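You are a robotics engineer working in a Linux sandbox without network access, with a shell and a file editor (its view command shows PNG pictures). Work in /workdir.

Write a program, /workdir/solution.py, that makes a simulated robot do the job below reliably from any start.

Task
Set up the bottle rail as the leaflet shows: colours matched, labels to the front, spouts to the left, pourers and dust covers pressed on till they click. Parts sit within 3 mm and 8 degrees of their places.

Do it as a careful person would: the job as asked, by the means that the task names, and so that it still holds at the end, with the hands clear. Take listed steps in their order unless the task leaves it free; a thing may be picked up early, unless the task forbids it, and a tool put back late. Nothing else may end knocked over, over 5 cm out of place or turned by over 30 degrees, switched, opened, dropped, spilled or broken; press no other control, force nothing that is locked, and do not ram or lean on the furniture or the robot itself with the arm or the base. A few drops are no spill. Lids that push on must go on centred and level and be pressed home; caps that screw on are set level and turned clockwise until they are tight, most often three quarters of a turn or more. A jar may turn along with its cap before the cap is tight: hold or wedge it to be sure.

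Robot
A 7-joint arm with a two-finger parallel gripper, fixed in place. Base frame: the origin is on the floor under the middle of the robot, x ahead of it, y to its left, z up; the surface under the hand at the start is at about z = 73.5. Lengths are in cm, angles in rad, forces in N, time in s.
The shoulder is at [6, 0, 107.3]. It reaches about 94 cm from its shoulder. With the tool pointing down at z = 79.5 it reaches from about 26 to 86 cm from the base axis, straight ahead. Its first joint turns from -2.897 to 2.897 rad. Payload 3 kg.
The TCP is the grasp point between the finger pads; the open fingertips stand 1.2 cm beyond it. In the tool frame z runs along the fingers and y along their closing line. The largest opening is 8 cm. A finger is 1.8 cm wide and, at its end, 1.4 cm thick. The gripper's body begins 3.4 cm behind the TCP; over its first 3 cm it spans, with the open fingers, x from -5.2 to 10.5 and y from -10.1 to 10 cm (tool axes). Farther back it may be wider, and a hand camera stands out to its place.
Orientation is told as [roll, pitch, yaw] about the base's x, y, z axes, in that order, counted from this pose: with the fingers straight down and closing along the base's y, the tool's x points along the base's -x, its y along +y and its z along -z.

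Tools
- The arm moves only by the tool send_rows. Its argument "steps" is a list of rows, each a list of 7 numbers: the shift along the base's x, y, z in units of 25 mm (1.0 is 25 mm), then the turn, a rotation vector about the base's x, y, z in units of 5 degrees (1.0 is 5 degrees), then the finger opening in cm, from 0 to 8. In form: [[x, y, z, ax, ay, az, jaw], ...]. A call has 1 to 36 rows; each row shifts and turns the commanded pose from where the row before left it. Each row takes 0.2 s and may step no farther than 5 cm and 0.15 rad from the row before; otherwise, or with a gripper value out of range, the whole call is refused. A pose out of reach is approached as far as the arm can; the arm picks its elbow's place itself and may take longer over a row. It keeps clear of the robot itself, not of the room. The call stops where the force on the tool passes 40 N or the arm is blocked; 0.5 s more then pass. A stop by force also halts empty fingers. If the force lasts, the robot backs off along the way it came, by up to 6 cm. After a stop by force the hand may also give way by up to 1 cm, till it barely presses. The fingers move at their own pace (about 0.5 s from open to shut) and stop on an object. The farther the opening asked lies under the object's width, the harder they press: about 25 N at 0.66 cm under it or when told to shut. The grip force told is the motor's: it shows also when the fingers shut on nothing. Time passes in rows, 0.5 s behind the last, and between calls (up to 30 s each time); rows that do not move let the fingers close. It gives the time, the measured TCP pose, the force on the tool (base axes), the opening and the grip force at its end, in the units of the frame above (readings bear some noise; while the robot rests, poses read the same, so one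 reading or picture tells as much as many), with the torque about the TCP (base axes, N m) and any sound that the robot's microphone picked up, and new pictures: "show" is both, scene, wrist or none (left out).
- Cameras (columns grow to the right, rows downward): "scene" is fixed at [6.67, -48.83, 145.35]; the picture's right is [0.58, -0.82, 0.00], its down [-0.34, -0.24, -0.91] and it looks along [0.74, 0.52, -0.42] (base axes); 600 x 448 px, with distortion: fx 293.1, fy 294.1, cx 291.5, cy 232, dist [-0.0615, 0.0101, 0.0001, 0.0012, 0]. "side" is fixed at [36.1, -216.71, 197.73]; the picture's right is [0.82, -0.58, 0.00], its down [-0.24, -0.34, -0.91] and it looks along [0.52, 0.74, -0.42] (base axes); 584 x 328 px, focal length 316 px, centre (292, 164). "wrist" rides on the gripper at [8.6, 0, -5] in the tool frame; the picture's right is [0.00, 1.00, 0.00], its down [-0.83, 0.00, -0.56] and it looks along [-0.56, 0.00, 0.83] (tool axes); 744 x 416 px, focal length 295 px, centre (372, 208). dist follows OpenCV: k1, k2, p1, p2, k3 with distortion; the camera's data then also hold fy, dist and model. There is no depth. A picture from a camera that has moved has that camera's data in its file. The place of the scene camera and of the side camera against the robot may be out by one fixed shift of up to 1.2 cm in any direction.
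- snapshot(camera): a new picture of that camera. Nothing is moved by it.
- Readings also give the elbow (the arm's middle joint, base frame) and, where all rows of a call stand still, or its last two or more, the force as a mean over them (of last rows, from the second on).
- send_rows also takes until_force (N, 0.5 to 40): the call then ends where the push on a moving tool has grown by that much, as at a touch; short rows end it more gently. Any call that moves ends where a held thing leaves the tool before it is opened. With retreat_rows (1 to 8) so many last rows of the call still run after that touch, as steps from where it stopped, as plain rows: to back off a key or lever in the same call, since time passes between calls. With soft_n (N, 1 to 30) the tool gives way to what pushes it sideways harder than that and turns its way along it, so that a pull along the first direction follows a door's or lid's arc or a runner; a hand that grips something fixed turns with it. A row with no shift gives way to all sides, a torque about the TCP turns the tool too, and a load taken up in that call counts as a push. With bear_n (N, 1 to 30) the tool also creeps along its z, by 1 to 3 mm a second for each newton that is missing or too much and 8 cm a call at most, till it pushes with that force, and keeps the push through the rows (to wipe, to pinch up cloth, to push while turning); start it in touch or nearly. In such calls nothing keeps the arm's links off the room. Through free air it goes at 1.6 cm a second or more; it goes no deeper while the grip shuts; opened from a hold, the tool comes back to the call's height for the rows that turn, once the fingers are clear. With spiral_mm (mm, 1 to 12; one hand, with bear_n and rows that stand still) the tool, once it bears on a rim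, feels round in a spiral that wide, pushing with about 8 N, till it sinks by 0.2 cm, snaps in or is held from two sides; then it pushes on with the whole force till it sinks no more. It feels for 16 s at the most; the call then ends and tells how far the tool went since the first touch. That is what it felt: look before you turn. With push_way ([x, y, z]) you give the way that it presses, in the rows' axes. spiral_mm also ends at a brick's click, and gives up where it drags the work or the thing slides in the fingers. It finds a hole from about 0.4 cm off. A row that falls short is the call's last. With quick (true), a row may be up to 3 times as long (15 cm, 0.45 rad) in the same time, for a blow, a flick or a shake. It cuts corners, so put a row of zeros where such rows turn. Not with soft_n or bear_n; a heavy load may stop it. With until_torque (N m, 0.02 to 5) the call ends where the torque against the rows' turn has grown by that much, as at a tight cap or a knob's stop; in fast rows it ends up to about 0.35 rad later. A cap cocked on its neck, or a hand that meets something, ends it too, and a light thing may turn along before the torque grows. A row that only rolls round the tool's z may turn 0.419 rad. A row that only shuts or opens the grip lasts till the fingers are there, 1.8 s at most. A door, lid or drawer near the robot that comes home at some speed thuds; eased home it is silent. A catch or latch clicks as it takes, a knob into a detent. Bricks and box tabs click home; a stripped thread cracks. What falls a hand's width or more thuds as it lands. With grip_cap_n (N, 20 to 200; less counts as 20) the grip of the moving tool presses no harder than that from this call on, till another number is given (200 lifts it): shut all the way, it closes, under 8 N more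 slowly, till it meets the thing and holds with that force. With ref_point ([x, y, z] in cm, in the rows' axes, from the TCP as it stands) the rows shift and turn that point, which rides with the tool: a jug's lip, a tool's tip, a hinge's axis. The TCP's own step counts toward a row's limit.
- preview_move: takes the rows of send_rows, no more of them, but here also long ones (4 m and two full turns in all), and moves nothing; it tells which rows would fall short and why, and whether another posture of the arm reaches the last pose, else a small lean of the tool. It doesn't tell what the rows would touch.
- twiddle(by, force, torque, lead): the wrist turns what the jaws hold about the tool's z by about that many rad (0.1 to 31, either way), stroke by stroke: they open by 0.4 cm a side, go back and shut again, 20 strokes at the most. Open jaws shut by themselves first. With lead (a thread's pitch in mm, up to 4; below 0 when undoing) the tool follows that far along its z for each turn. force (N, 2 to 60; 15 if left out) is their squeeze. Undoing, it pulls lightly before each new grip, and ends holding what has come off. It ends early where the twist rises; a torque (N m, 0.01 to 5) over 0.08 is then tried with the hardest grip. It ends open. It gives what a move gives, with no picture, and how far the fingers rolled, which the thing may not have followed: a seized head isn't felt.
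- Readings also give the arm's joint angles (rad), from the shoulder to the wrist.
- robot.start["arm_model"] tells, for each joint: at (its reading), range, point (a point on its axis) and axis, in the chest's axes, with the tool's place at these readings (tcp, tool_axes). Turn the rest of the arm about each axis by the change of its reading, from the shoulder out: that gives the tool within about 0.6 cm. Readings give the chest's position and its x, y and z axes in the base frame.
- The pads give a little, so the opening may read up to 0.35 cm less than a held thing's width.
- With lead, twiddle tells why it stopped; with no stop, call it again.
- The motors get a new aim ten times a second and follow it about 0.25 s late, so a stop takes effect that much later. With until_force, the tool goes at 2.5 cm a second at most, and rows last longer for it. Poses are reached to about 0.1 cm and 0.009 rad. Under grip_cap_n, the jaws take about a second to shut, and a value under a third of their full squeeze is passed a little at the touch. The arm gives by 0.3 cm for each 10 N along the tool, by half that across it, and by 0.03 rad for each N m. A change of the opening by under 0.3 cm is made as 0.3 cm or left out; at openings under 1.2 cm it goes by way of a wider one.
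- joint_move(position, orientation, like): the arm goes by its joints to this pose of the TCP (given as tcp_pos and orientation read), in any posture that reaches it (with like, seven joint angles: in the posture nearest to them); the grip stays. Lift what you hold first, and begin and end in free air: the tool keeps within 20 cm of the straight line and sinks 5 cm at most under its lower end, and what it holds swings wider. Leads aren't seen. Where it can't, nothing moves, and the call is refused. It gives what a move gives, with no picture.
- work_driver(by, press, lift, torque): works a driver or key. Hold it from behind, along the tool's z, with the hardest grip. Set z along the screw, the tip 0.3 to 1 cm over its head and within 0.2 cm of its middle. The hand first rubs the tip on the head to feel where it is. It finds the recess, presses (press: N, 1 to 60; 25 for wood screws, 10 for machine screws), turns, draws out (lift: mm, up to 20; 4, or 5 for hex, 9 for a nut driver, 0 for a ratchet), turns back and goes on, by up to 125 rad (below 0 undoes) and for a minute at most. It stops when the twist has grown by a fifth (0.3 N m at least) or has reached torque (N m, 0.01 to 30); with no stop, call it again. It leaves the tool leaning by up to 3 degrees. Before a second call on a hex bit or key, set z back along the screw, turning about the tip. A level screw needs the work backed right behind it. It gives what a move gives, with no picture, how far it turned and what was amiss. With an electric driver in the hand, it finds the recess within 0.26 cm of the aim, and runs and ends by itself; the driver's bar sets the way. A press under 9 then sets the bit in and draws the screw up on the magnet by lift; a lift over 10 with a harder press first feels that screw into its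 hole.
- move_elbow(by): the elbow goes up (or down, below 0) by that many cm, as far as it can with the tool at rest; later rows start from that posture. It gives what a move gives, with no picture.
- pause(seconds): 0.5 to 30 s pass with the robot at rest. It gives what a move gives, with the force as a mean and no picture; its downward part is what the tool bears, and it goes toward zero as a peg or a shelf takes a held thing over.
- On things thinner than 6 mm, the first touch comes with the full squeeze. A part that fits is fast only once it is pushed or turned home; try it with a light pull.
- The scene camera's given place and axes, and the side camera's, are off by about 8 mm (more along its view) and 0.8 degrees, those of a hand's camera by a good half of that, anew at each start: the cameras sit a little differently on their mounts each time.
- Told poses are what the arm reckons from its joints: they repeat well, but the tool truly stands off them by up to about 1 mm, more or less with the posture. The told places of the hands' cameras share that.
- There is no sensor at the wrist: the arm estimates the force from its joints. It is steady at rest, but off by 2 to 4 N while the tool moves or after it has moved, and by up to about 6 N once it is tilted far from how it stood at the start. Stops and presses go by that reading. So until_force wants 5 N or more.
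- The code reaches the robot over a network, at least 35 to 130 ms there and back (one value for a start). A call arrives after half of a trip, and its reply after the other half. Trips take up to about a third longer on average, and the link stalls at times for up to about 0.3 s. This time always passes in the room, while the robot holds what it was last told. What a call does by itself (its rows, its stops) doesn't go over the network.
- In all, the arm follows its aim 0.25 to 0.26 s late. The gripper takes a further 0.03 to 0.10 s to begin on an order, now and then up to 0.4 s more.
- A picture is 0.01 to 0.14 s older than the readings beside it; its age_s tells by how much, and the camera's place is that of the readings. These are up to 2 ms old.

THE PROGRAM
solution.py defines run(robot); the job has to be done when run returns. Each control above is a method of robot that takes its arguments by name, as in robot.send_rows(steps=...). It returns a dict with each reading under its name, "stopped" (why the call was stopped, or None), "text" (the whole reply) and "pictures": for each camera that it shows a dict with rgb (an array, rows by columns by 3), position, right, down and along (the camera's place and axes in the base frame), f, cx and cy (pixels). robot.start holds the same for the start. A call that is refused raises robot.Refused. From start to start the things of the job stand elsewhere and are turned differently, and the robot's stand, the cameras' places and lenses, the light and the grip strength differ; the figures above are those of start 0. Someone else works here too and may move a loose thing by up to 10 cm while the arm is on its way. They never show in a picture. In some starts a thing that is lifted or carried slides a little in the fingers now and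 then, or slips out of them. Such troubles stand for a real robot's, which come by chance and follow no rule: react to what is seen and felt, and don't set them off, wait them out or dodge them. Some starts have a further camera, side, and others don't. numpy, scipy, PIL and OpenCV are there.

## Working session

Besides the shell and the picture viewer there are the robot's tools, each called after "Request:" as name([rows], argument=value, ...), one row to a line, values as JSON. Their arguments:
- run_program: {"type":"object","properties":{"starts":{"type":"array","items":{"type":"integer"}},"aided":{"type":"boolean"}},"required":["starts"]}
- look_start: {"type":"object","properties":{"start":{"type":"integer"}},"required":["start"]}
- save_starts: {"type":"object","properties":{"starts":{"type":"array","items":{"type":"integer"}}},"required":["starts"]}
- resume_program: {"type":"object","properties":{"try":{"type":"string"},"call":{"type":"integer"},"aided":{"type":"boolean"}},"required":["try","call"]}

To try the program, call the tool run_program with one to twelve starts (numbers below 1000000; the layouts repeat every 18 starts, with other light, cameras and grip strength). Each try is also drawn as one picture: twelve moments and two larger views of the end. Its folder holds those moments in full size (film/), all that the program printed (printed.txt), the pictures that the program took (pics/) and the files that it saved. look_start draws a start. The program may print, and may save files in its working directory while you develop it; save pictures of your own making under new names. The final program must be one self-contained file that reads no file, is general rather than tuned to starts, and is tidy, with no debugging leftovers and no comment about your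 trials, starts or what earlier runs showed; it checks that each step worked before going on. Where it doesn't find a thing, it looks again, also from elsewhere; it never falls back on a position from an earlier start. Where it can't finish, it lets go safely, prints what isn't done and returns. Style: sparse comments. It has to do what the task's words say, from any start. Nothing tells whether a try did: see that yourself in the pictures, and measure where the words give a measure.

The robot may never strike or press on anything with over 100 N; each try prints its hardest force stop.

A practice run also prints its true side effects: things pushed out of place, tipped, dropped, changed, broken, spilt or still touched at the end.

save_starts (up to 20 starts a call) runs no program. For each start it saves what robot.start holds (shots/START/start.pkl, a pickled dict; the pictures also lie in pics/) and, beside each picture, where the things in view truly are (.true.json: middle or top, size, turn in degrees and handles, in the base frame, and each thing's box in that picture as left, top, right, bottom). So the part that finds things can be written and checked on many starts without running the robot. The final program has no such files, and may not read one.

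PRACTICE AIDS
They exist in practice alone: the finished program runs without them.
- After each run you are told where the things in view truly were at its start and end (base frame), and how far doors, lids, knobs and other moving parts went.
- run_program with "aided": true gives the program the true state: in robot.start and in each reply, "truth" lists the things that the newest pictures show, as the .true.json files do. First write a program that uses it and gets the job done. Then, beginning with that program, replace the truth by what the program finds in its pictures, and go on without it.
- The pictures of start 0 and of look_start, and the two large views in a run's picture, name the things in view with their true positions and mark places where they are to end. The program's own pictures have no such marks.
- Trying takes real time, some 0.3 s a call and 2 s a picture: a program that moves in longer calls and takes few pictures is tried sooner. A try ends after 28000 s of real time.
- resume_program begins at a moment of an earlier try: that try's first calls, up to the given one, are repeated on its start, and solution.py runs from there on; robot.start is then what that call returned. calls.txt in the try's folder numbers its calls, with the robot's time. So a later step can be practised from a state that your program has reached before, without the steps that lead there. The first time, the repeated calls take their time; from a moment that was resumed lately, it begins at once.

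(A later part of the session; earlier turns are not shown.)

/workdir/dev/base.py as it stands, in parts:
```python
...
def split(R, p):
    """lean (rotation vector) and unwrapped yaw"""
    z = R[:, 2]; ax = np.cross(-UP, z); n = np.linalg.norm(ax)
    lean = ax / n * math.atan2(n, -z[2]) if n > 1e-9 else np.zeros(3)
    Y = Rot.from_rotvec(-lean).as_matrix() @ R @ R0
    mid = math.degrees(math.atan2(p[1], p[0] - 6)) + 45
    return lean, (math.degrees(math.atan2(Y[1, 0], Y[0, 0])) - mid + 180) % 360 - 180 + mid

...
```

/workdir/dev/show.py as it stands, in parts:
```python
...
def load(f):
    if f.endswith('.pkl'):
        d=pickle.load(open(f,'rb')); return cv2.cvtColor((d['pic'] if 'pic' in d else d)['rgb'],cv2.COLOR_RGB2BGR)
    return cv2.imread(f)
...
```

View /workdir/v/a.png

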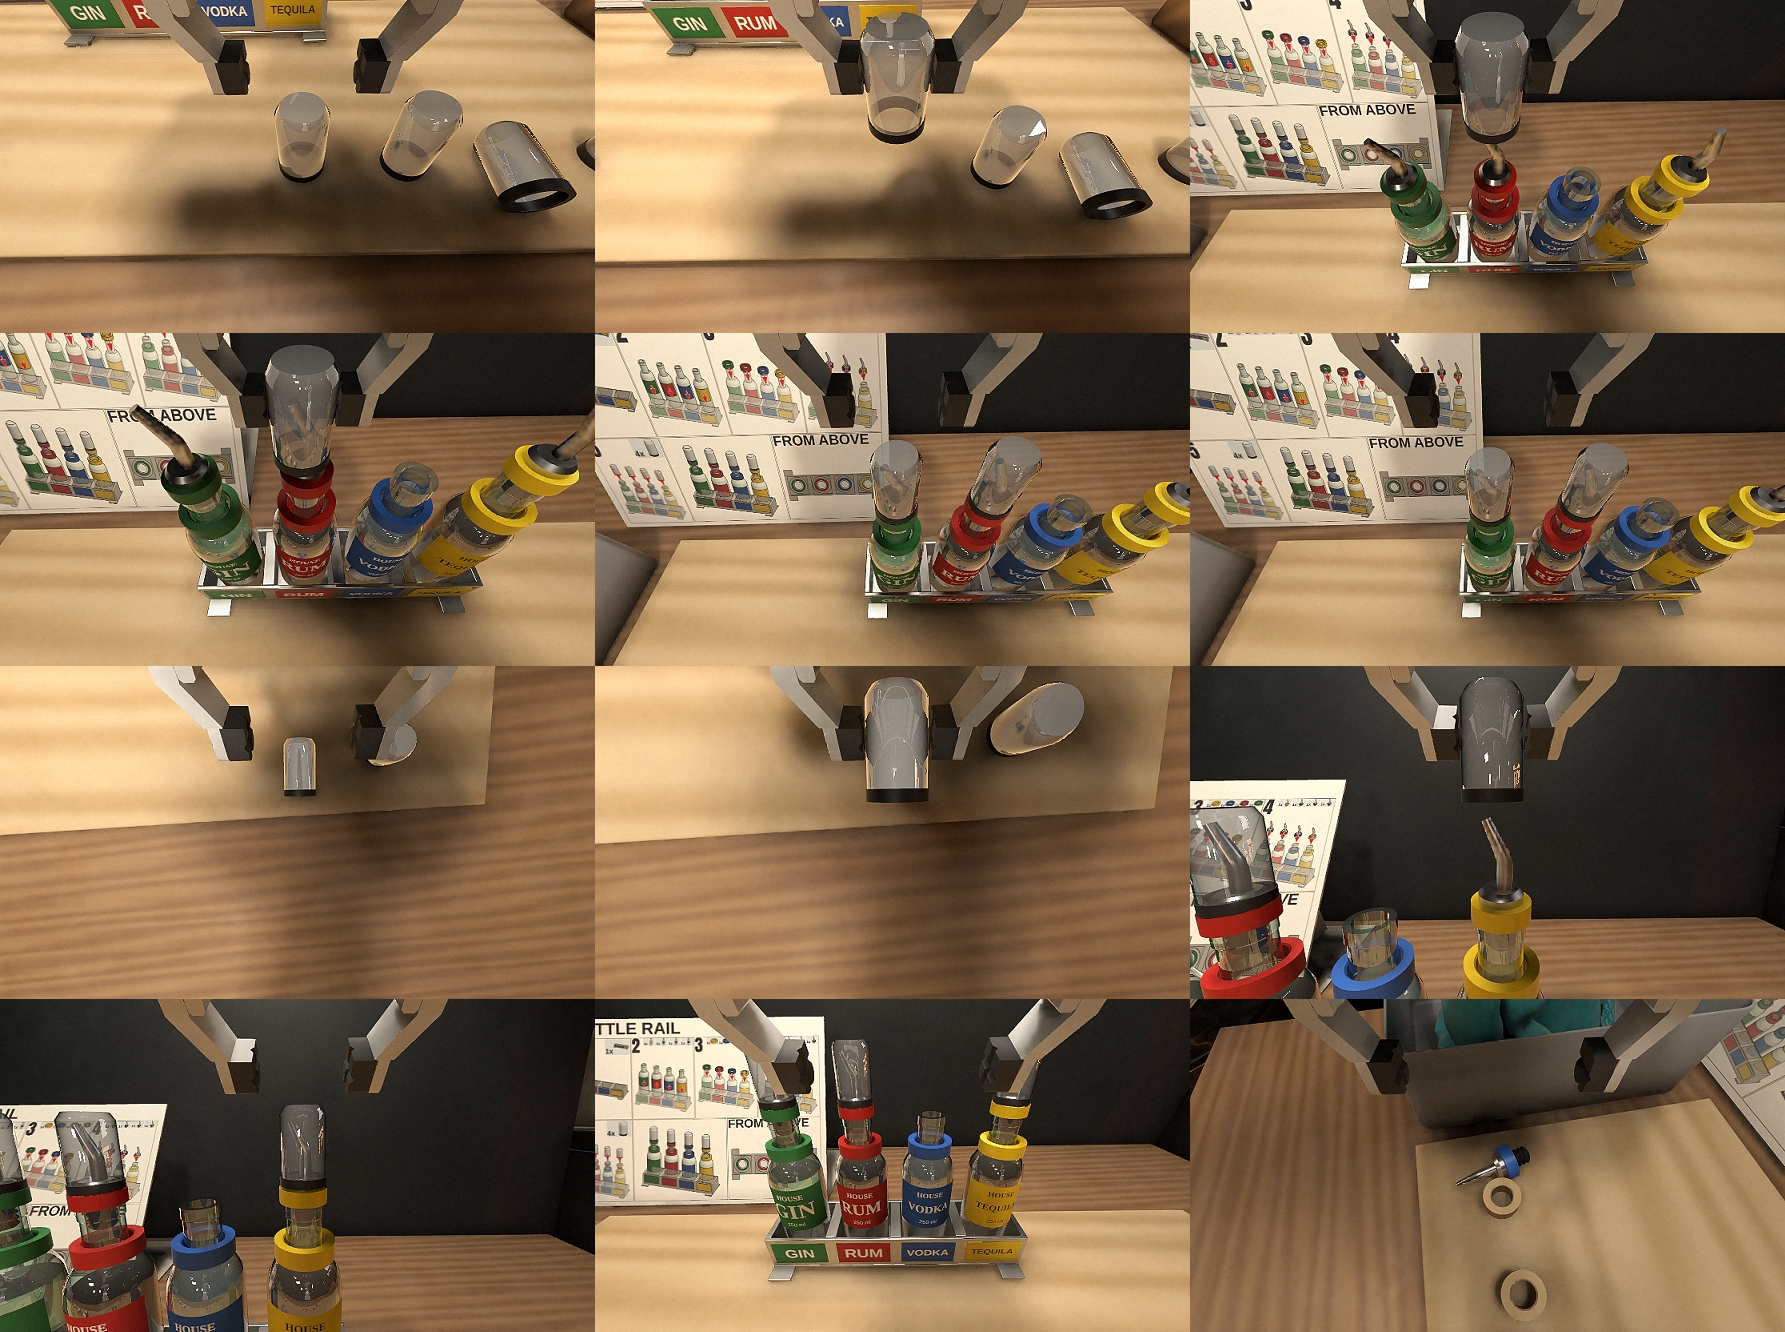

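```bash
cd /workdir; ls; ls dev runs v | head -120; cat dev/base.py; cat dev/calib0.py; cat dev/m0.py; cat dev/show.py
```

```text
dev
pics
runs
shots
solution.py
start0
v
dev:
base.py
calib0.py
m0.py
show.py

runs:
002_start5
003_start0
004_start0
005_start7
006_start0
007_start0
008_start0
009_start0

v:
a.png
b.png
w0.png
w1.png
w2.png
import math, pickle
import numpy as np, cv2
from scipy.spatial.transform import Rotation as Rot

R0 = np.diag([-1.0, 1.0, -1.0])
UP = np.array([0, 0, 1.0])
def rz(d): return Rot.from_euler('z', d, degrees=True).as_matrix()
def ry(d): return Rot.from_euler('y', d, degrees=True).as_matrix()
def rx(d): return Rot.from_euler('x', d, degrees=True).as_matrix()
def tool(yaw=0, pitch=0, roll=0):
    return rz(yaw) @ ry(-pitch) @ rx(roll) @ R0
def split(R, p):
    """lean (rotation vector) and unwrapped yaw"""
    z = R[:, 2]; ax = np.cross(-UP, z); n = np.linalg.norm(ax)
    lean = ax / n * math.atan2(n, -z[2]) if n > 1e-9 else np.zeros(3)
    Y = Rot.from_rotvec(-lean).as_matrix() @ R @ R0
    mid = math.degrees(math.atan2(p[1], p[0] - 6)) + 45
    return lean, (math.degrees(math.atan2(Y[1, 0], Y[0, 0])) - mid + 180) % 360 - 180 + mid

class Arm:
    def __init__(s, robot):
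        s.robot = robot; s.jaw = robot.start['opening']; s.take(robot.start); s.cp, s.cR = s.p, s.R
    def take(s, r):
        s.r = r; s.p = np.array(r['tcp_pos'], float)
        s.R = Rot.from_euler('xyz', r['orientation']).as_matrix() @ R0
        return r
    def go(s, p=None, R=None, jaw=None, v=4.0, w=0.13, hold=0, **kw):
        if jaw is not None: s.jaw = jaw
        p = s.cp if p is None else np.array(p, float); R = s.cR if R is None else R
        (l0, y0), (l1, y1) = split(s.cR, s.cp), split(R, p)
        n = max(1, math.ceil(np.linalg.norm(p - s.cp) / v), math.ceil(math.hypot(np.linalg.norm(l1 - l0), math.radians(y1 - y0)) / w))
        rows = []; Ra = s.cR
        for i in range(1, n + 1):
            Rb = Rot.from_rotvec(l0 + (l1 - l0) * i / n).as_matrix() @ rz(y0 + (y1 - y0) * i / n) @ R0
            rows.append([float(x) for x in (*((p - s.cp) / n / 2.5), *(Rot.from_matrix(Rb @ Ra.T).as_rotvec(degrees=True) / 5), s.jaw)]); Ra = Rb
        rows += [[0,0,0,0,0,0,s.jaw]] * hold
        for i in range(0, len(rows), 36):
            r = s.take(s.robot.send_rows(steps=rows[i:i+36], **kw))
            if r['stopped']: break
        if r['stopped'] or 'bear_n' in kw or 'soft_n' in kw or np.linalg.norm(s.p - p) > 1.0:
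            s.cp, s.cR = s.p, (R if Rot.from_matrix(R @ s.R.T).magnitude() < 0.03 else s.R)
        else: s.cp, s.cR = p, R
        return r
    def exact(s, p, R, **kw):
        s.go(p, R, hold=1, **kw)
        for i in range(2):
            if np.linalg.norm(s.p - p) < 0.05: break
            s.cp = s.cp + 0.7 * (s.p - p); s.go(p, R, hold=1)
    def grip(s, jaw, **kw):
        s.jaw = jaw
        return s.take(s.robot.send_rows(steps=[[0,0,0,0,0,0,jaw]], **kw))
    def snap(s, name=None, cam='wrist'):
        r = s.robot.snapshot(camera=cam)
        pic = r['pictures'][cam]; s.truth = r.get('truth')
        if name: pickle.dump(dict(pic=pic, p=s.p, R=s.R, truth=r.get('truth'), opening=s.r['opening']), open(name + '.pkl', 'wb'))
        return pic
    def tell(s, *keys):
        print('   ', [(t['name'], t['centre'], t['yaw'], t['tilt'], t['foot_top_z']) for t in s.truth if any(k in t['name'] for k in keys)])
    def say(s, tag=''):
        r = s.r
        known = ('stopped', 'text', 'clock', 'tcp_pos', 'orientation', 'wrist_force', 'torque', 'opening', 'finger_force', 'joint angles', 'elbow', 'chest position', 'chest axes', 'truth', 'pictures')
        print(tag, 't', r['clock'], r['tcp_pos'], r['orientation'], 'F', r['wrist_force'], 'o', r['opening'], r['finger_force'], (r['stopped'] or '')[:60], {k: v for k, v in r.items() if k not in known and not k.startswith(('joints', 'stopped'))})
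import sys,pickle,glob,cv2,numpy as np
from scipy.spatial.transform import Rotation as Rot
from scipy.optimize import least_squares
class Cam:
    def __init__(s,pic,c=np.zeros(7)):
        A=np.array([pic['right'],pic['down'],pic['along']],float).T
        u,_,vt=np.linalg.svd(A); A=u@vt
        s.A=A@Rot.from_rotvec(c[:3]).as_matrix(); s.o=np.array(pic['position'])+A@c[3:6]
        s.f=pic['f']*(1+(c[6] if len(c)>6 else 0)); s.c=np.array([pic['cx'],pic['cy']])-0.5; s.rgb=pic['rgb']
    def px(s,P):
        q=(np.asarray(P,float)-s.o)@s.A; return q[...,:2]/q[...,2:]*s.f+s.c
    def ray(s,uv):
        uv=(np.asarray(uv,float)-s.c)/s.f; d=np.concatenate([uv,np.ones(uv.shape[:-1]+(1,))],-1)@s.A.T
        return d/np.linalg.norm(d,axis=-1,keepdims=True)
    def at(s,uv,z):
        d=s.ray(uv); return s.o+d*((z-s.o[2])/d[...,2:])
def tri(cams,uvs):
    M=0;b=0
    for c,uv in zip(cams,uvs):
        d=c.ray(uv); P=np.eye(3)-d[...,:,None]*d[...,None,:]; M=M+P; b=b+P@c.o
    return np.linalg.solve(M,b[...,None])[...,0]
def calibrate(pics,usef=False):
    sift=cv2.SIFT_create(contrastThreshold=0.02,enable_precise_upscale=True)
    F=[]
    for p in pics:
        g=cv2.cvtColor(p['rgb'],cv2.COLOR_RGB2GRAY); k,d=sift.detectAndCompute(g,None)
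        F.append((np.array([x.pt for x in k]),d))
    bf=cv2.BFMatcher(); pairs=[]
    cams=[Cam(p) for p in pics]
    for i in range(len(pics)):
        for j in range(i):
            if np.linalg.norm(cams[i].o-cams[j].o)<4: continue
            m=[a for a,b in bf.knnMatch(F[i][1],F[j][1],k=2) if a.distance<0.7*b.distance]
            if len(m)<8: continue
            a=F[i][0][[x.queryIdx for x in m]]; b=F[j][0][[x.trainIdx for x in m]]
            P=tri([cams[i],cams[j]],[a,b])
            e=np.linalg.norm(cams[i].px(P)-a,axis=1)+np.linalg.norm(cams[j].px(P)-b,axis=1)
            ok=(e<20)&(P[:,2]>72)&(P[:,2]<110)&(np.linalg.norm(P-cams[i].o,axis=1)>14)&(np.linalg.norm(a-b,axis=1)>3)
            if ok.sum()>=8: pairs.append((i,j,a[ok],b[ok]))
    def res(c):
        cs=[Cam(p,c) for p in pics]; out=[]
        for i,j,a,b in pairs:
            P=tri([cs[i],cs[j]],[a,b]); out+= [(cs[i].px(P)-a).ravel(),(cs[j].px(P)-b).ravel()]
        return np.concatenate(out)
    c=np.zeros(7 if usef else 6)
    for fs in (2,0.5,0.2):
        r=least_squares(res,c,loss='cauchy',f_scale=fs,x_scale=[.01]*3+[1]*3+[.01]*usef); c=r.x
    print(len(pairs),sum(len(p[2]) for p in pairs),'med',np.median(abs(res(c))),'deg',np.degrees(c[:3]).round(3),c[3:].round(4))
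    return c
if __name__=='__main__':
    D=[pickle.load(open(f,'rb')) for f in sorted(glob.glob(sys.argv[1]+'/v*.pkl'))]
    pics=[d['pic'] for d in D]
    for d in D[:4]: print(((d['pic']['position']-d['p'])@d['R']).round(3), (d['pic']['along']@d['R']).round(4), d['pic']['age_s'])
    calibrate(pics,True)
    c=calibrate(pics); np.save(sys.argv[1]+'/cal.npy',c)
    calibrate(pics[::2]); calibrate(pics[1::2]); calibrate(pics[:7]); calibrate(pics[7:15])
import sys; sys.path.insert(0,'dev')
from calib0 import *
R='runs/004_start0/'
D=[pickle.load(open(f,'rb')) for f in sorted(glob.glob(R+'v*.pkl'))]
c=np.load(R+'cal.npy'); C=[Cam(d['pic'],c) for d in D]
def crop(i,P,half=40,sc=8,marks=()):
    cam=C[i]; uv=cam.px(P); x0,y0=int(uv[0]-half),int(uv[1]-half)
    M=np.array([[sc,0,-(x0-0.5)*sc-0.5],[0,sc,-(y0-0.5)*sc-0.5]],float)
    im=cv2.warpAffine(cv2.cvtColor(cam.rgb,cv2.COLOR_RGB2BGR),M,(2*half*sc,2*half*sc),flags=cv2.INTER_CUBIC)
    for m in marks:
        for q in np.atleast_2d(cam.px(m)):
            q=M@[*q,1]; cv2.circle(im,(int(q[0]*16),int(q[1]*16)),16,(255,0,255),-1,cv2.LINE_AA,4)
    return im
def ortho(i,o,ex,ey,w,h,s=60,grid=True):
    cam=C[i]; o,ex,ey=map(lambda v:np.array(v,float),(o,ex,ey))
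    u,v=np.meshgrid((np.arange(int(w*s))+.5)/s,(np.arange(int(h*s))+.5)/s)
    uv=cam.px(o+u[...,None]*ex+v[...,None]*ey).astype(np.float32)
    im=cv2.remap(cv2.cvtColor(cam.rgb,cv2.COLOR_RGB2BGR),uv[...,0],uv[...,1],cv2.INTER_CUBIC)
    if grid:
        for a in range(int(w)+1):
            for b in range(int(h)+1): cv2.drawMarker(im,(a*s,b*s),(255,0,255),cv2.MARKER_CROSS,5)
    return im
import sys,pickle,cv2,numpy as np
def load(f):
    if f.endswith('.pkl'):
        d=pickle.load(open(f,'rb')); return cv2.cvtColor((d['pic'] if 'pic' in d else d)['rgb'],cv2.COLOR_RGB2BGR)
    return cv2.imread(f)
if __name__=='__main__':
    out=sys.argv[1]; sc=float(sys.argv[2]); cols=int(sys.argv[3])
    ims=[cv2.resize(load(f)[::-1,::-1],None,fx=sc,fy=sc,interpolation=cv2.INTER_CUBIC) for f in sys.argv[4:]]
    while len(ims)%cols: ims.append(ims[0]*0)
    cv2.imwrite(out,np.vstack([np.hstack(ims[i:i+cols]) for i in range(0,len(ims),cols)]))
```

```bash
cd /workdir; cat solution.py | tail -120; cat shots/4/pics/*wrist*.true.json | head -80; ls shots/4 shots/4/pics
```

```text
import math, pickle
import numpy as np, cv2
from scipy.spatial.transform import Rotation as Rot

R0 = np.diag([-1.0, 1.0, -1.0])
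UP = np.array([0, 0, 1.0])
def rz(d): return Rot.from_euler('z', d, degrees=True).as_matrix()
def ry(d): return Rot.from_euler('y', d, degrees=True).as_matrix()
def rx(d): return Rot.from_euler('x', d, degrees=True).as_matrix()
def tool(yaw=0, pitch=0, roll=0):
    return rz(yaw) @ ry(-pitch) @ rx(roll) @ R0
def split(R, p):
    """lean (rotation vector) and unwrapped yaw"""
    z = R[:, 2]; ax = np.cross(-UP, z); n = np.linalg.norm(ax)
    lean = ax / n * math.atan2(n, -z[2]) if n > 1e-9 else np.zeros(3)
    Y = Rot.from_rotvec(-lean).as_matrix() @ R @ R0
    mid = math.degrees(math.atan2(p[1], p[0] - 6)) + 45
    return lean, (math.degrees(math.atan2(Y[1, 0], Y[0, 0])) - mid + 180) % 360 - 180 + mid

class Arm:
    def __init__(s, robot):
        s.robot = robot; s.jaw = robot.start['opening']; s.take(robot.start); s.cp, s.cR = s.p, s.R
    def take(s, r):
        s.r = r; s.p = np.array(r['tcp_pos'], float)
        s.R = Rot.from_euler('xyz', r['orientation']).as_matrix() @ R0
        return r
    def go(s, p=None, R=None, jaw=None, v=4.0, w=0.13, hold=0, **kw):
        if jaw is not None: s.jaw = jaw
        p = s.cp if p is None else np.array(p, float); R = s.cR if R is None else R
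        (l0, y0), (l1, y1) = split(s.cR, s.cp), split(R, p)
        n = max(1, math.ceil(np.linalg.norm(p - s.cp) / v), math.ceil(math.hypot(np.linalg.norm(l1 - l0), math.radians(y1 - y0)) / w))
        rows = []; Ra = s.cR
        for i in range(1, n + 1):
            Rb = Rot.from_rotvec(l0 + (l1 - l0) * i / n).as_matrix() @ rz(y0 + (y1 - y0) * i / n) @ R0
            rows.append([float(x) for x in (*((p - s.cp) / n / 2.5), *(Rot.from_matrix(Rb @ Ra.T).as_rotvec(degrees=True) / 5), s.jaw)]); Ra = Rb
        rows += [[0,0,0,0,0,0,s.jaw]] * hold
        for i in range(0, len(rows), 36):
            r = s.take(s.robot.send_rows(steps=rows[i:i+36], **kw))
            if r['stopped']: break
        if r['stopped'] or 'bear_n' in kw or 'soft_n' in kw or np.linalg.norm(s.p - p) > 1.0:
            s.cp, s.cR = s.p, (R if Rot.from_matrix(R @ s.R.T).magnitude() < 0.03 else s.R)
        else: s.cp, s.cR = p, R
        return r
    def exact(s, p, R, **kw):
        s.go(p, R, hold=1, **kw)
        for i in range(2):
            if np.linalg.norm(s.p - p) < 0.05: break
            s.cp = s.cp + 0.7 * (s.p - p); s.go(p, R, hold=1)
    def grip(s, jaw, **kw):
        s.jaw = jaw
        return s.take(s.robot.send_rows(steps=[[0,0,0,0,0,0,jaw]], **kw))
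    def snap(s, name=None, cam='wrist'):
        r = s.robot.snapshot(camera=cam)
        pic = r['pictures'][cam]; s.truth = r.get('truth')
        if name: pickle.dump(dict(pic=pic, p=s.p, R=s.R, truth=r.get('truth'), opening=s.r['opening']), open(name + '.pkl', 'wb'))
        return pic
    def tell(s, *keys):
        print('   ', [(t['name'], t['centre'], t['yaw'], t['tilt'], t['foot_top_z']) for t in s.truth if any(k in t['name'] for k in keys)])
    def say(s, tag=''):
        r = s.r
        known = ('stopped', 'text', 'clock', 'tcp_pos', 'orientation', 'wrist_force', 'torque', 'opening', 'finger_force', 'joint angles', 'elbow', 'chest position', 'chest axes', 'truth', 'pictures')
        print(tag, 't', r['clock'], r['tcp_pos'], r['orientation'], 'F', r['wrist_force'], 'o', r['opening'], r['finger_force'], (r['stopped'] or '')[:60], {k: v for k, v in r.items() if k not in known and not k.startswith(('joints', 'stopped'))})

def run(robot):
    a = Arm(robot)
    B = dict(green=(71.8, 29.3), red=(72, 22.5), blue=(72, 15.6), yellow=(72, 8.7))
    a.go([60, 20, 105], tool(0), jaw=5)
    for c, x, y, off in (('red', 51, 8, 0.3), ('green', 51, 1, 0.15)):
        R = tool(0); p = np.array([x, y, 78.0])
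        a.go(p + 26 * UP, R, jaw=5); a.exact(p + 4 * UP, R); a.snap('c0' + c); a.go(p, v=1, hold=1); a.grip(0); a.say('grip ' + c)
        a.go(p + 5 * UP, v=2, hold=1); a.snap('c1' + c); a.go(p + 25 * UP, v=3, hold=1); a.tell('cover')
        p = np.array([*B[c], 92.5 + 3.6]); o = np.array([0, off, 0])
        a.go(p + 7 * UP + o); a.exact(p + 5.3 * UP + o, R); a.say('over'); a.snap('c2' + c); a.tell('cover')
        a.go(p + 1.0 * UP + o, v=0.3, until_force=5); a.say('down1'); a.snap('c3' + c); a.tell('cover')
        a.go(p + 1.0 * UP, hold=1); a.say('centre')
        a.go(p - 1.0 * UP, v=0.2, until_force=5); a.say('down2'); a.snap('c4' + c); a.tell('cover')
        if c == 'green':
            a.grip(4); a.go(a.cp + 5 * UP); a.snap('c4b' + c); a.tell('cover'); a.grip(0.8); a.go(a.cp - 4 * UP, v=0.2, until_force=5); a.say('top')
        for k in range(8):
            a.go(a.cp - 0.2 * UP, v=0.1, hold=1); a.say('press')
            if a.r['wrist_force'][2] > 28 or 'heard' in a.r: break
        a.go(a.p, v=0.3); a.say('relax'); a.grip(5); a.go(p + 7 * UP, v=2); a.snap('c5' + c); a.tell('cover')
    # lying cover, top toward -3 degrees
    R = tool(-3, -45); ax = rz(-3) @ [1, 0, 0]; c0 = np.array([49.7, -5.0, 75.93]); p = c0 + 0.6 * ax + 0.1 * UP
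    a.go(p + 25 * UP, tool(0), jaw=4.6); a.go(p + 12 * UP, R); a.snap('l0'); a.exact(p + 4 * UP, R); a.snap('l1'); a.go(p, v=0.5, hold=1, until_force=6); a.say('at'); a.grip(0); a.say('grip')
    q = a.R.T @ (c0 - 2.55 * ax - a.p)
    a.go(p + 5 * UP, v=2, hold=1); a.snap('l2'); a.tell('cover'); a.go(p + 25 * UP)
    R = tool(0, 45); p = np.array([*B['yellow'], 92.5]) - R @ q; o = np.array([0, 0.2, 0])
    a.go(p + 8 * UP + o, R); a.exact(p + 5.3 * UP + o, R); a.say('over'); print(a.r['joint angles']); a.snap('l3'); a.tell('cover')
    a.go(p + 1.0 * UP + o, v=0.3, until_force=5); a.say('down1'); a.go(p + 1.0 * UP, hold=1)
    a.go(p - 1.0 * UP, v=0.2, until_force=5); a.say('down2'); a.snap('l4'); a.tell('cover', 'yellow pour')
    a.grip(4); a.go(a.cp - 5 * R[:, 2], v=1); a.snap('l5'); a.tell('cover', 'yellow pour')
    a.go([*B['yellow'], 102], tool(0), jaw=0.8); a.go(a.cp - 5 * UP, v=0.2, until_force=5); a.say('top')
    for k in range(10):
        a.go(a.cp - 0.2 * UP, v=0.1, hold=1); a.say('press')
        if a.r['wrist_force'][2] > 32: break
    a.go(a.cp + 5 * UP); a.snap('l6'); a.tell('cover', 'yellow pour')
    a.go([62, 19, 102], tool(0, 0), jaw=8); a.go([62, 19, 97], tool(0, 25), hold=1); a.snap('e0'); a.tell('cover', 'pourer')
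    a.go([52, 54, 95], tool(60, 0)); a.go([52, 57, 88], tool(80, -10), hold=1); a.snap('e1'); a.tell('blue pour')
{"time_s": 0.0, "things": [{"name": "house gin bottle", "centre": [68.4, -13.8, 82.6], "size": [5.4, 5.4, 16.5], "yaw": -161.0, "tilt": 0, "foot_top_z": [74.4, 90.9], "box": [0, 251, 132, 379]}, {"name": "green neck ring", "centre": [62.7, 51.8, 75.0], "size": [4.2, 4.2, 1.2], "yaw": -21.0, "tilt": 0, "foot_top_z": [74.4, 75.6], "box": [543, 221, 579, 249]}, {"name": "house rum bottle", "centre": [59.2, -8.5, 82.6], "size": [5.4, 5.4, 16.5], "yaw": -165.0, "tilt": 0, "foot_top_z": [74.4, 90.9], "box": [0, 196, 140, 329]}, {"name": "red neck ring", "centre": [69.6, 53.1, 75.0], "size": [4.2, 4.2, 1.2], "yaw": 65.0, "tilt": 0, "foot_top_z": [74.4, 75.6], "box": [537, 257, 569, 282]}, {"name": "house vodka bottle", "centre": [69.0, -3.0, 82.6], "size": [5.4, 5.4, 16.5], "yaw": -65.0, "tilt": 0, "foot_top_z": [74.4, 90.9], "box": [93, 252, 204, 381]}, {"name": "blue neck ring", "centre": [68.5, 40.0, 75.0], "size": [4.2, 4.2, 1.2], "yaw": -90.0, "tilt": 0, "foot_top_z": [74.4, 75.6], "box": [454, 252, 484, 277]}, {"name": "house tequila bottle", "centre": [60.3, -18.8, 82.6], "size": [5.4, 5.4, 16.5], "yaw": 78.0, "tilt": 0, "foot_top_z": [74.4, 90.9], "box": [0, 203, 67, 282]}, {"name": "yellow neck ring", "centre": [59.5, 33.3, 75.0], "size": [4.2, 4.2, 1.2], "yaw": 2.0, "tilt": 0, "foot_top_z": [74.4, 75.6], "box": [415, 201, 448, 232]}, {"name": "green pourer", "centre": [52.5, 47.0, 78.2], "size": [3.2, 3.2, 7.2], "yaw": -50.0, "tilt": 0, "foot_top_z": [74.6, 81.8], "box": [543, 162, 594, 198]}, {"name": "dust cover", "centre": [51.0, 8.0, 76.9], "size": [3.1, 3.0, 5.1], "yaw": -90.0, "tilt": 0, "foot_top_z": [74.4, 79.5], "box": [194, 143, 240, 186]}, {"name":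 "red pourer", "centre": [51.0, 32.0, 78.2], "size": [3.2, 3.2, 7.2], "yaw": -150.0, "tilt": 0, "foot_top_z": [74.6, 81.8], "box": [417, 150, 447, 194]}, {"name": "dust cover", "centre": [51.0, 1.0, 76.9], "size": [3.1, 3.0, 5.1], "yaw": -90.0, "tilt": 0, "foot_top_z": [74.4, 79.5], "box": [127, 143, 181, 186]}, {"name": "blue pourer", "centre": [53.0, 59.3, 76.0], "size": [3.2, 3.2, 7.2], "yaw": 45.0, "tilt": 90, "foot_top_z": [73.8, 78.2], "box": [622, 154, 687, 201]}, {"name": "dust cover", "centre": [51.0, -6.0, 76.9], "size": [3.1, 3.0, 5.1], "yaw": -90.0, "tilt": 0, "foot_top_z": [74.4, 79.5], "box": [59, 143, 122, 186]}, {"name": "yellow pourer", "centre": [52.5, 39.5, 78.2], "size": [3.2, 3.2, 7.2], "yaw": -15.0, "tilt": 0, "foot_top_z": [74.6, 81.8], "box": [480, 162, 517, 196]}, {"name": "dust cover", "centre": [50.1, -13.3, 75.9], "size": [3.1, 3.0, 5.1], "yaw": 127.0, "tilt": 90, "foot_top_z": [74.4, 77.4], "box": [0, 126, 63, 177]}]}shots/4:
pics
start.pkl

shots/4/pics:
000_scene.json
000_scene.png
000_scene.true.json
000_side.json
000_side.png
000_side.true.json
000_wrist.json
000_wrist.png
000_wrist.true.json
```

```bash
cd /workdir; cat > dev/lay.py <<'E'
import json,glob
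for s in range(18):
    T={}
    for f in glob.glob(f'shots/{s}/pics/*.true.json'):
        for t in json.load(open(f))['things']:
            T[(t['name'],tuple(t['centre']))]=t
    rail=[t for t in T.values() if 'rail' in t['name']]
    d=(rail[0]['centre'][0]-72,rail[0]['centre'][1]-19) if rail else (0,0)
    print('==',s,'shift',[round(x,1) for x in d], 'names',len(T))
    for key in ('bottle','ring','pourer','cover'):
        print('   ',key,' '.join(f"{t['name'].replace('house ','').split()[0][:3]}({t['centre'][0]-d[0]:.1f},{t['centre'][1]-d[1]:.1f}{','+str(int(t['yaw'])) if key!='ring' else ''}{' L' if t['tilt']>20 else ''})" for t in T.values() if key in t['name'] and 'rail' not in t['name']))
    if s==0: print([ (t['name'],t['centre'],t['size']) for t in T.values() if not any(k in t['name'] for k in ('ring','pourer','cover'))])
E
python3 dev/lay.py; python3 dev/show.py v/a.png 1 2 runs/004_start0/v0[0-7].pkl
```

```text
== 0 shift [0, 0] names 16
    bottle gin(69.0,-13.0,-78) rum(60.5,-8.0,-110) vod(69.0,-3.0,-65) teq(60.5,-18.0,-98)
    ring gre(60.2,44.5) red(71.6,51.3) blu(61.3,23.4) yel(58.9,54.6)
    pourer gre(52.5,47.0,-50) red(51.0,32.0,-150) blu(52.0,57.6,-164 L) yel(52.5,39.5,-15)
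    cover dus(51.0,8.0,-90) dus(51.0,1.0,-90) dus(49.7,-5.0,87 L) dus(51.0,-13.0,-90)
[('house gin bottle', [69.0, -13.0, 82.6], [5.4, 5.4, 16.5]), ('house rum bottle', [60.5, -8.0, 82.6], [5.4, 5.4, 16.5]), ('house vodka bottle', [69.0, -3.0, 82.6], [5.4, 5.4, 16.5]), ('house tequila bottle', [60.5, -18.0, 82.6], [5.4, 5.4, 16.5])]
== 1 shift [0, 0] names 16
    bottle gin(75.2,-17.4,88) rum(65.5,-13.0,-110) vod(74.0,-8.0,-65) teq(66.5,-24.0,-48)
    ring gre(67.4,50.8) red(79.8,39.8) blu(66.9,19.7) yel(66.4,32.9)
    pourer gre(57.5,42.0,-50) red(56.0,27.0,-150) blu(57.5,49.5,-70) yel(57.5,34.5,-15)
    cover dus(56.0,3.0,-90) dus(55.7,-2.5,46 L) dus(56.0,-11.0,-90) dus(56.0,-18.0,-90)
== 2 shift [0, 0] names 16
    bottle gin(69.0,-8.0,-78) rum(60.3,-1.1,99) vod(69.0,2.0,-65) teq(60.5,-13.0,-98)
    ring gre(67.5,46.7) red(70.8,59.2) blu(74.4,42.1) yel(45.1,63.4)
    pourer gre(52.5,52.0,-50) red(51.0,37.0,-150) blu(52.5,59.5,-70) yel(52.5,44.5,-15)
    cover dus(51.0,13.0,-90) dus(51.0,6.0,-90) dus(51.0,-1.0,-90) dus(51.0,-8.0,-90)
== 3 shift [0, 0] names 16
    bottle gin(68.8,-11.8,-176) rum(60.5,-8.0,-110) vod(70.0,-1.5,-99) teq(60.5,-18.0,-98)
    ring gre(59.0,42.7) red(71.0,57.3) blu(71.4,41.4) yel(46.5,57.7)
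    pourer gre(52.5,47.0,-50) red(51.0,32.0,-150) blu(55.9,60.1,64 L) yel(52.5,39.5,-15)
    cover dus(51.0,8.0,-90) dus(51.0,1.0,-90) dus(51.0,-6.0,-90) dus(51.0,-13.0,-90)
== 4 shift [0, 0] names 16
    bottle gin(68.4,-13.8,-161) rum(59.2,-8.5,-165) vod(69.0,-3.0,-65) teq(60.3,-18.8,78)
    ring gre(62.7,51.8) red(69.6,53.1) blu(68.5,40.0) yel(59.5,33.3)
    pourer gre(52.5,47.0,-50) red(51.0,32.0,-150) blu(53.0,59.3,45 L) yel(52.5,39.5,-15)
    cover dus(51.0,8.0,-90) dus(51.0,1.0,-90) dus(51.0,-6.0,-90) dus(50.1,-13.3,127 L)
== 5 shift [0, 0] names 16
    bottle gin(69.0,-23.0,-78) rum(60.5,-18.0,-110) vod(69.0,-13.0,-65) teq(60.5,-28.0,-98)
    ring gre(61.6,26.8) red(68.6,44.8) blu(69.3,27.6) yel(59.4,36.3)
    pourer gre(52.5,37.0,-50) red(51.0,22.0,-150) blu(52.5,44.5,-70) yel(52.5,29.5,-15)
    cover dus(51.0,-2.0,-90) dus(49.3,-7.5,1 L) dus(50.8,-17.7,0 L) dus(50.8,-24.8,-128 L)
== 6 shift [0, 0] names 16
    bottle gin(74.0,-13.0,-78) rum(65.5,-8.0,-110) vod(74.0,-3.0,-65) teq(64.7,-19.0,134)
    ring gre(69.5,59.0) red(76.9,48.2) blu(67.5,26.6) yel(65.4,52.1)
    pourer gre(57.5,47.0,-50) red(56.0,32.0,-150) blu(57.2,58.8,146 L) yel(57.5,39.5,-15)
    cover dus(56.0,8.0,-90) dus(56.0,1.0,-90) dus(56.0,-6.0,-90) dus(56.0,-13.0,-90)
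== 7 shift [0, 0] names 16
    bottle gin(69.0,-13.0,-78) rum(60.5,-8.0,-110) vod(69.0,-3.0,-65) teq(60.5,-18.0,-98)
    ring gre(58.7,57.0) red(75.1,42.8) blu(73.8,48.9) yel(66.4,58.9)
    pourer gre(52.5,47.0,-50) red(51.0,32.0,-150) blu(52.5,54.5,-70) yel(52.5,39.5,-15)
    cover dus(51.0,8.0,-90) dus(51.0,1.0,-90) dus(51.0,-6.0,-90) dus(51.0,-13.0,-90)
== 8 shift [0, 0] names 16
    bottle gin(74.0,-13.0,-78) rum(65.5,-8.0,-110) vod(74.0,-3.0,-65) teq(65.5,-18.0,-98)
    ring gre(69.3,58.2) red(74.0,46.1) blu(76.0,37.2) yel(67.5,35.0)
    pourer gre(59.1,51.9,-141 L) red(56.0,32.0,-150) blu(58.7,59.8,-35 L) yel(57.5,39.5,-15)
    cover dus(56.0,8.0,-90) dus(56.0,1.0,-90) dus(56.0,-6.0,-90) dus(56.0,-13.0,-90)
== 9 shift [0, 0] names 16
    bottle gin(69.0,-13.0,-78) rum(60.5,-8.0,-110) vod(69.0,-3.0,-65) teq(60.5,-18.0,-98)
    ring gre(66.0,59.8) red(70.5,49.8) blu(73.0,41.8) yel(62.7,51.5)
    pourer gre(52.5,47.0,-50) red(51.0,32.0,-150) blu(53.7,58.0,30 L) yel(55.8,35.2,-57 L)
    cover dus(51.0,8.0,-90) dus(51.0,1.0,-90) dus(51.0,-6.0,-90) dus(51.0,-13.0,-90)
== 10 shift [0, 0] names 15
    bottle gin(69.0,-13.0,-78) rum(60.5,-8.0,-110) vod(69.0,-3.0,-65) teq(60.5,-18.0,-98)
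    ring gre(58.8,39.3) red(73.3,48.2) blu(71.9,41.7)
    pourer gre(52.5,47.0,-50) red(51.0,32.0,-150) yel(52.5,39.5,-15)
    cover dus(53.0,9.9,73 L) dus(51.0,1.0,-90) dus(51.0,-6.0,-90) dus(51.0,-13.0,-90)
== 11 shift [0, 0] names 16
    bottle gin(69.0,-18.0,-78) rum(60.5,-13.0,-110) vod(69.0,-8.0,-65) teq(60.5,-23.0,-98)
    ring gre(61.5,29.3) red(74.3,50.6) blu(61.3,17.1) yel(64.1,54.6)
    pourer gre(52.5,42.0,-50) red(51.0,27.0,-150) blu(52.5,49.5,-70) yel(52.5,34.5,-15)
    cover dus(50.6,1.8,-152 L) dus(51.0,-4.0,-90) dus(51.0,-11.0,-90) dus(51.0,-18.0,-90)
== 12 shift [0, 0] names 16
    bottle gin(69.0,-13.0,-78) rum(58.7,-9.5,60) vod(69.0,-3.0,-65) teq(59.4,-18.1,-70)
    ring gre(60.0,58.2) red(69.4,54.2) blu(61.0,24.2) yel(47.1,60.3)
    pourer gre(52.5,47.0,-50) red(51.0,32.0,-150) blu(52.5,54.5,-70) yel(52.5,39.5,-15)
    cover dus(51.0,8.0,-90) dus(51.0,1.0,-90) dus(51.0,-6.0,-90) dus(49.3,-13.2,-160 L)
== 13 shift [0, 0] names 16
    bottle gin(69.0,-13.0,-78) rum(60.5,-8.0,-110) vod(69.0,-3.0,-65) teq(60.5,-18.0,-98)
    ring gre(63.3,59.4) red(62.3,19.1) blu(74.2,55.6) yel(59.2,44.0)
    pourer gre(52.5,47.0,-50) red(51.0,32.0,-150) blu(52.5,54.5,-70) yel(52.5,39.5,-15)
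    cover dus(51.0,8.0,-90) dus(51.0,1.0,-90) dus(51.0,-6.0,-90) dus(51.0,-13.0,-90)
== 14 shift [0, 0] names 16
    bottle gin(69.0,-13.0,-78) rum(60.5,-8.0,-110) vod(70.7,-4.7,-97) teq(60.5,-18.0,-98)
    ring gre(58.6,33.1) red(68.8,55.0) blu(73.8,42.5) yel(61.0,48.0)
    pourer gre(59.1,43.4,-35 L) red(51.0,32.0,-150) blu(52.5,54.5,-70) yel(52.5,39.5,-15)
    cover dus(51.0,8.0,-90) dus(51.0,1.0,-90) dus(52.6,-4.8,165 L) dus(51.0,-13.0,-90)
== 15 shift [0, 0] names 16
    bottle gin(69.0,-13.0,-78) rum(59.7,-6.8,62) vod(69.0,-3.0,-65) teq(60.5,-18.0,-98)
    ring gre(59.9,49.8) red(73.3,46.5) blu(71.3,39.0) yel(66.2,56.9)
    pourer gre(52.5,47.0,-50) red(51.0,32.0,-150) blu(52.2,58.3,155 L) yel(52.5,39.5,-15)
    cover dus(48.9,9.9,-53 L) dus(51.0,1.0,-90) dus(49.1,-6.1,-17 L) dus(50.2,-12.4,-51 L)
== 16 shift [0, 0] names 16
    bottle gin(69.8,-12.8,106) rum(58.8,-6.8,-33) vod(69.0,-3.0,-65) teq(60.5,-18.0,-98)
    ring gre(58.4,36.5) red(75.5,53.5) blu(71.3,37.5) yel(45.7,57.8)
    pourer gre(52.5,47.0,-50) red(51.0,32.0,-150) blu(52.9,58.4,-64 L) yel(52.5,39.5,-15)
    cover dus(52.4,6.4,-68 L) dus(51.0,1.0,-90) dus(50.5,-4.4,-70 L) dus(51.0,-13.0,-90)
== 17 shift [0, 0] names 16
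    bottle gin(69.0,-23.0,-78) rum(60.4,-16.3,70) vod(69.0,-13.0,-65) teq(60.5,-28.0,-98)
    ring gre(59.9,49.4) red(71.3,34.2) blu(72.3,45.4) yel(61.0,38.0)
    pourer gre(55.5,35.3,-44 L) red(51.0,22.0,-150) blu(52.5,44.5,-70) yel(52.5,29.5,-15)
    cover dus(51.0,-2.0,-90) dus(52.7,-7.9,-54 L) dus(51.0,-16.0,-90) dus(51.0,-23.0,-90)
```

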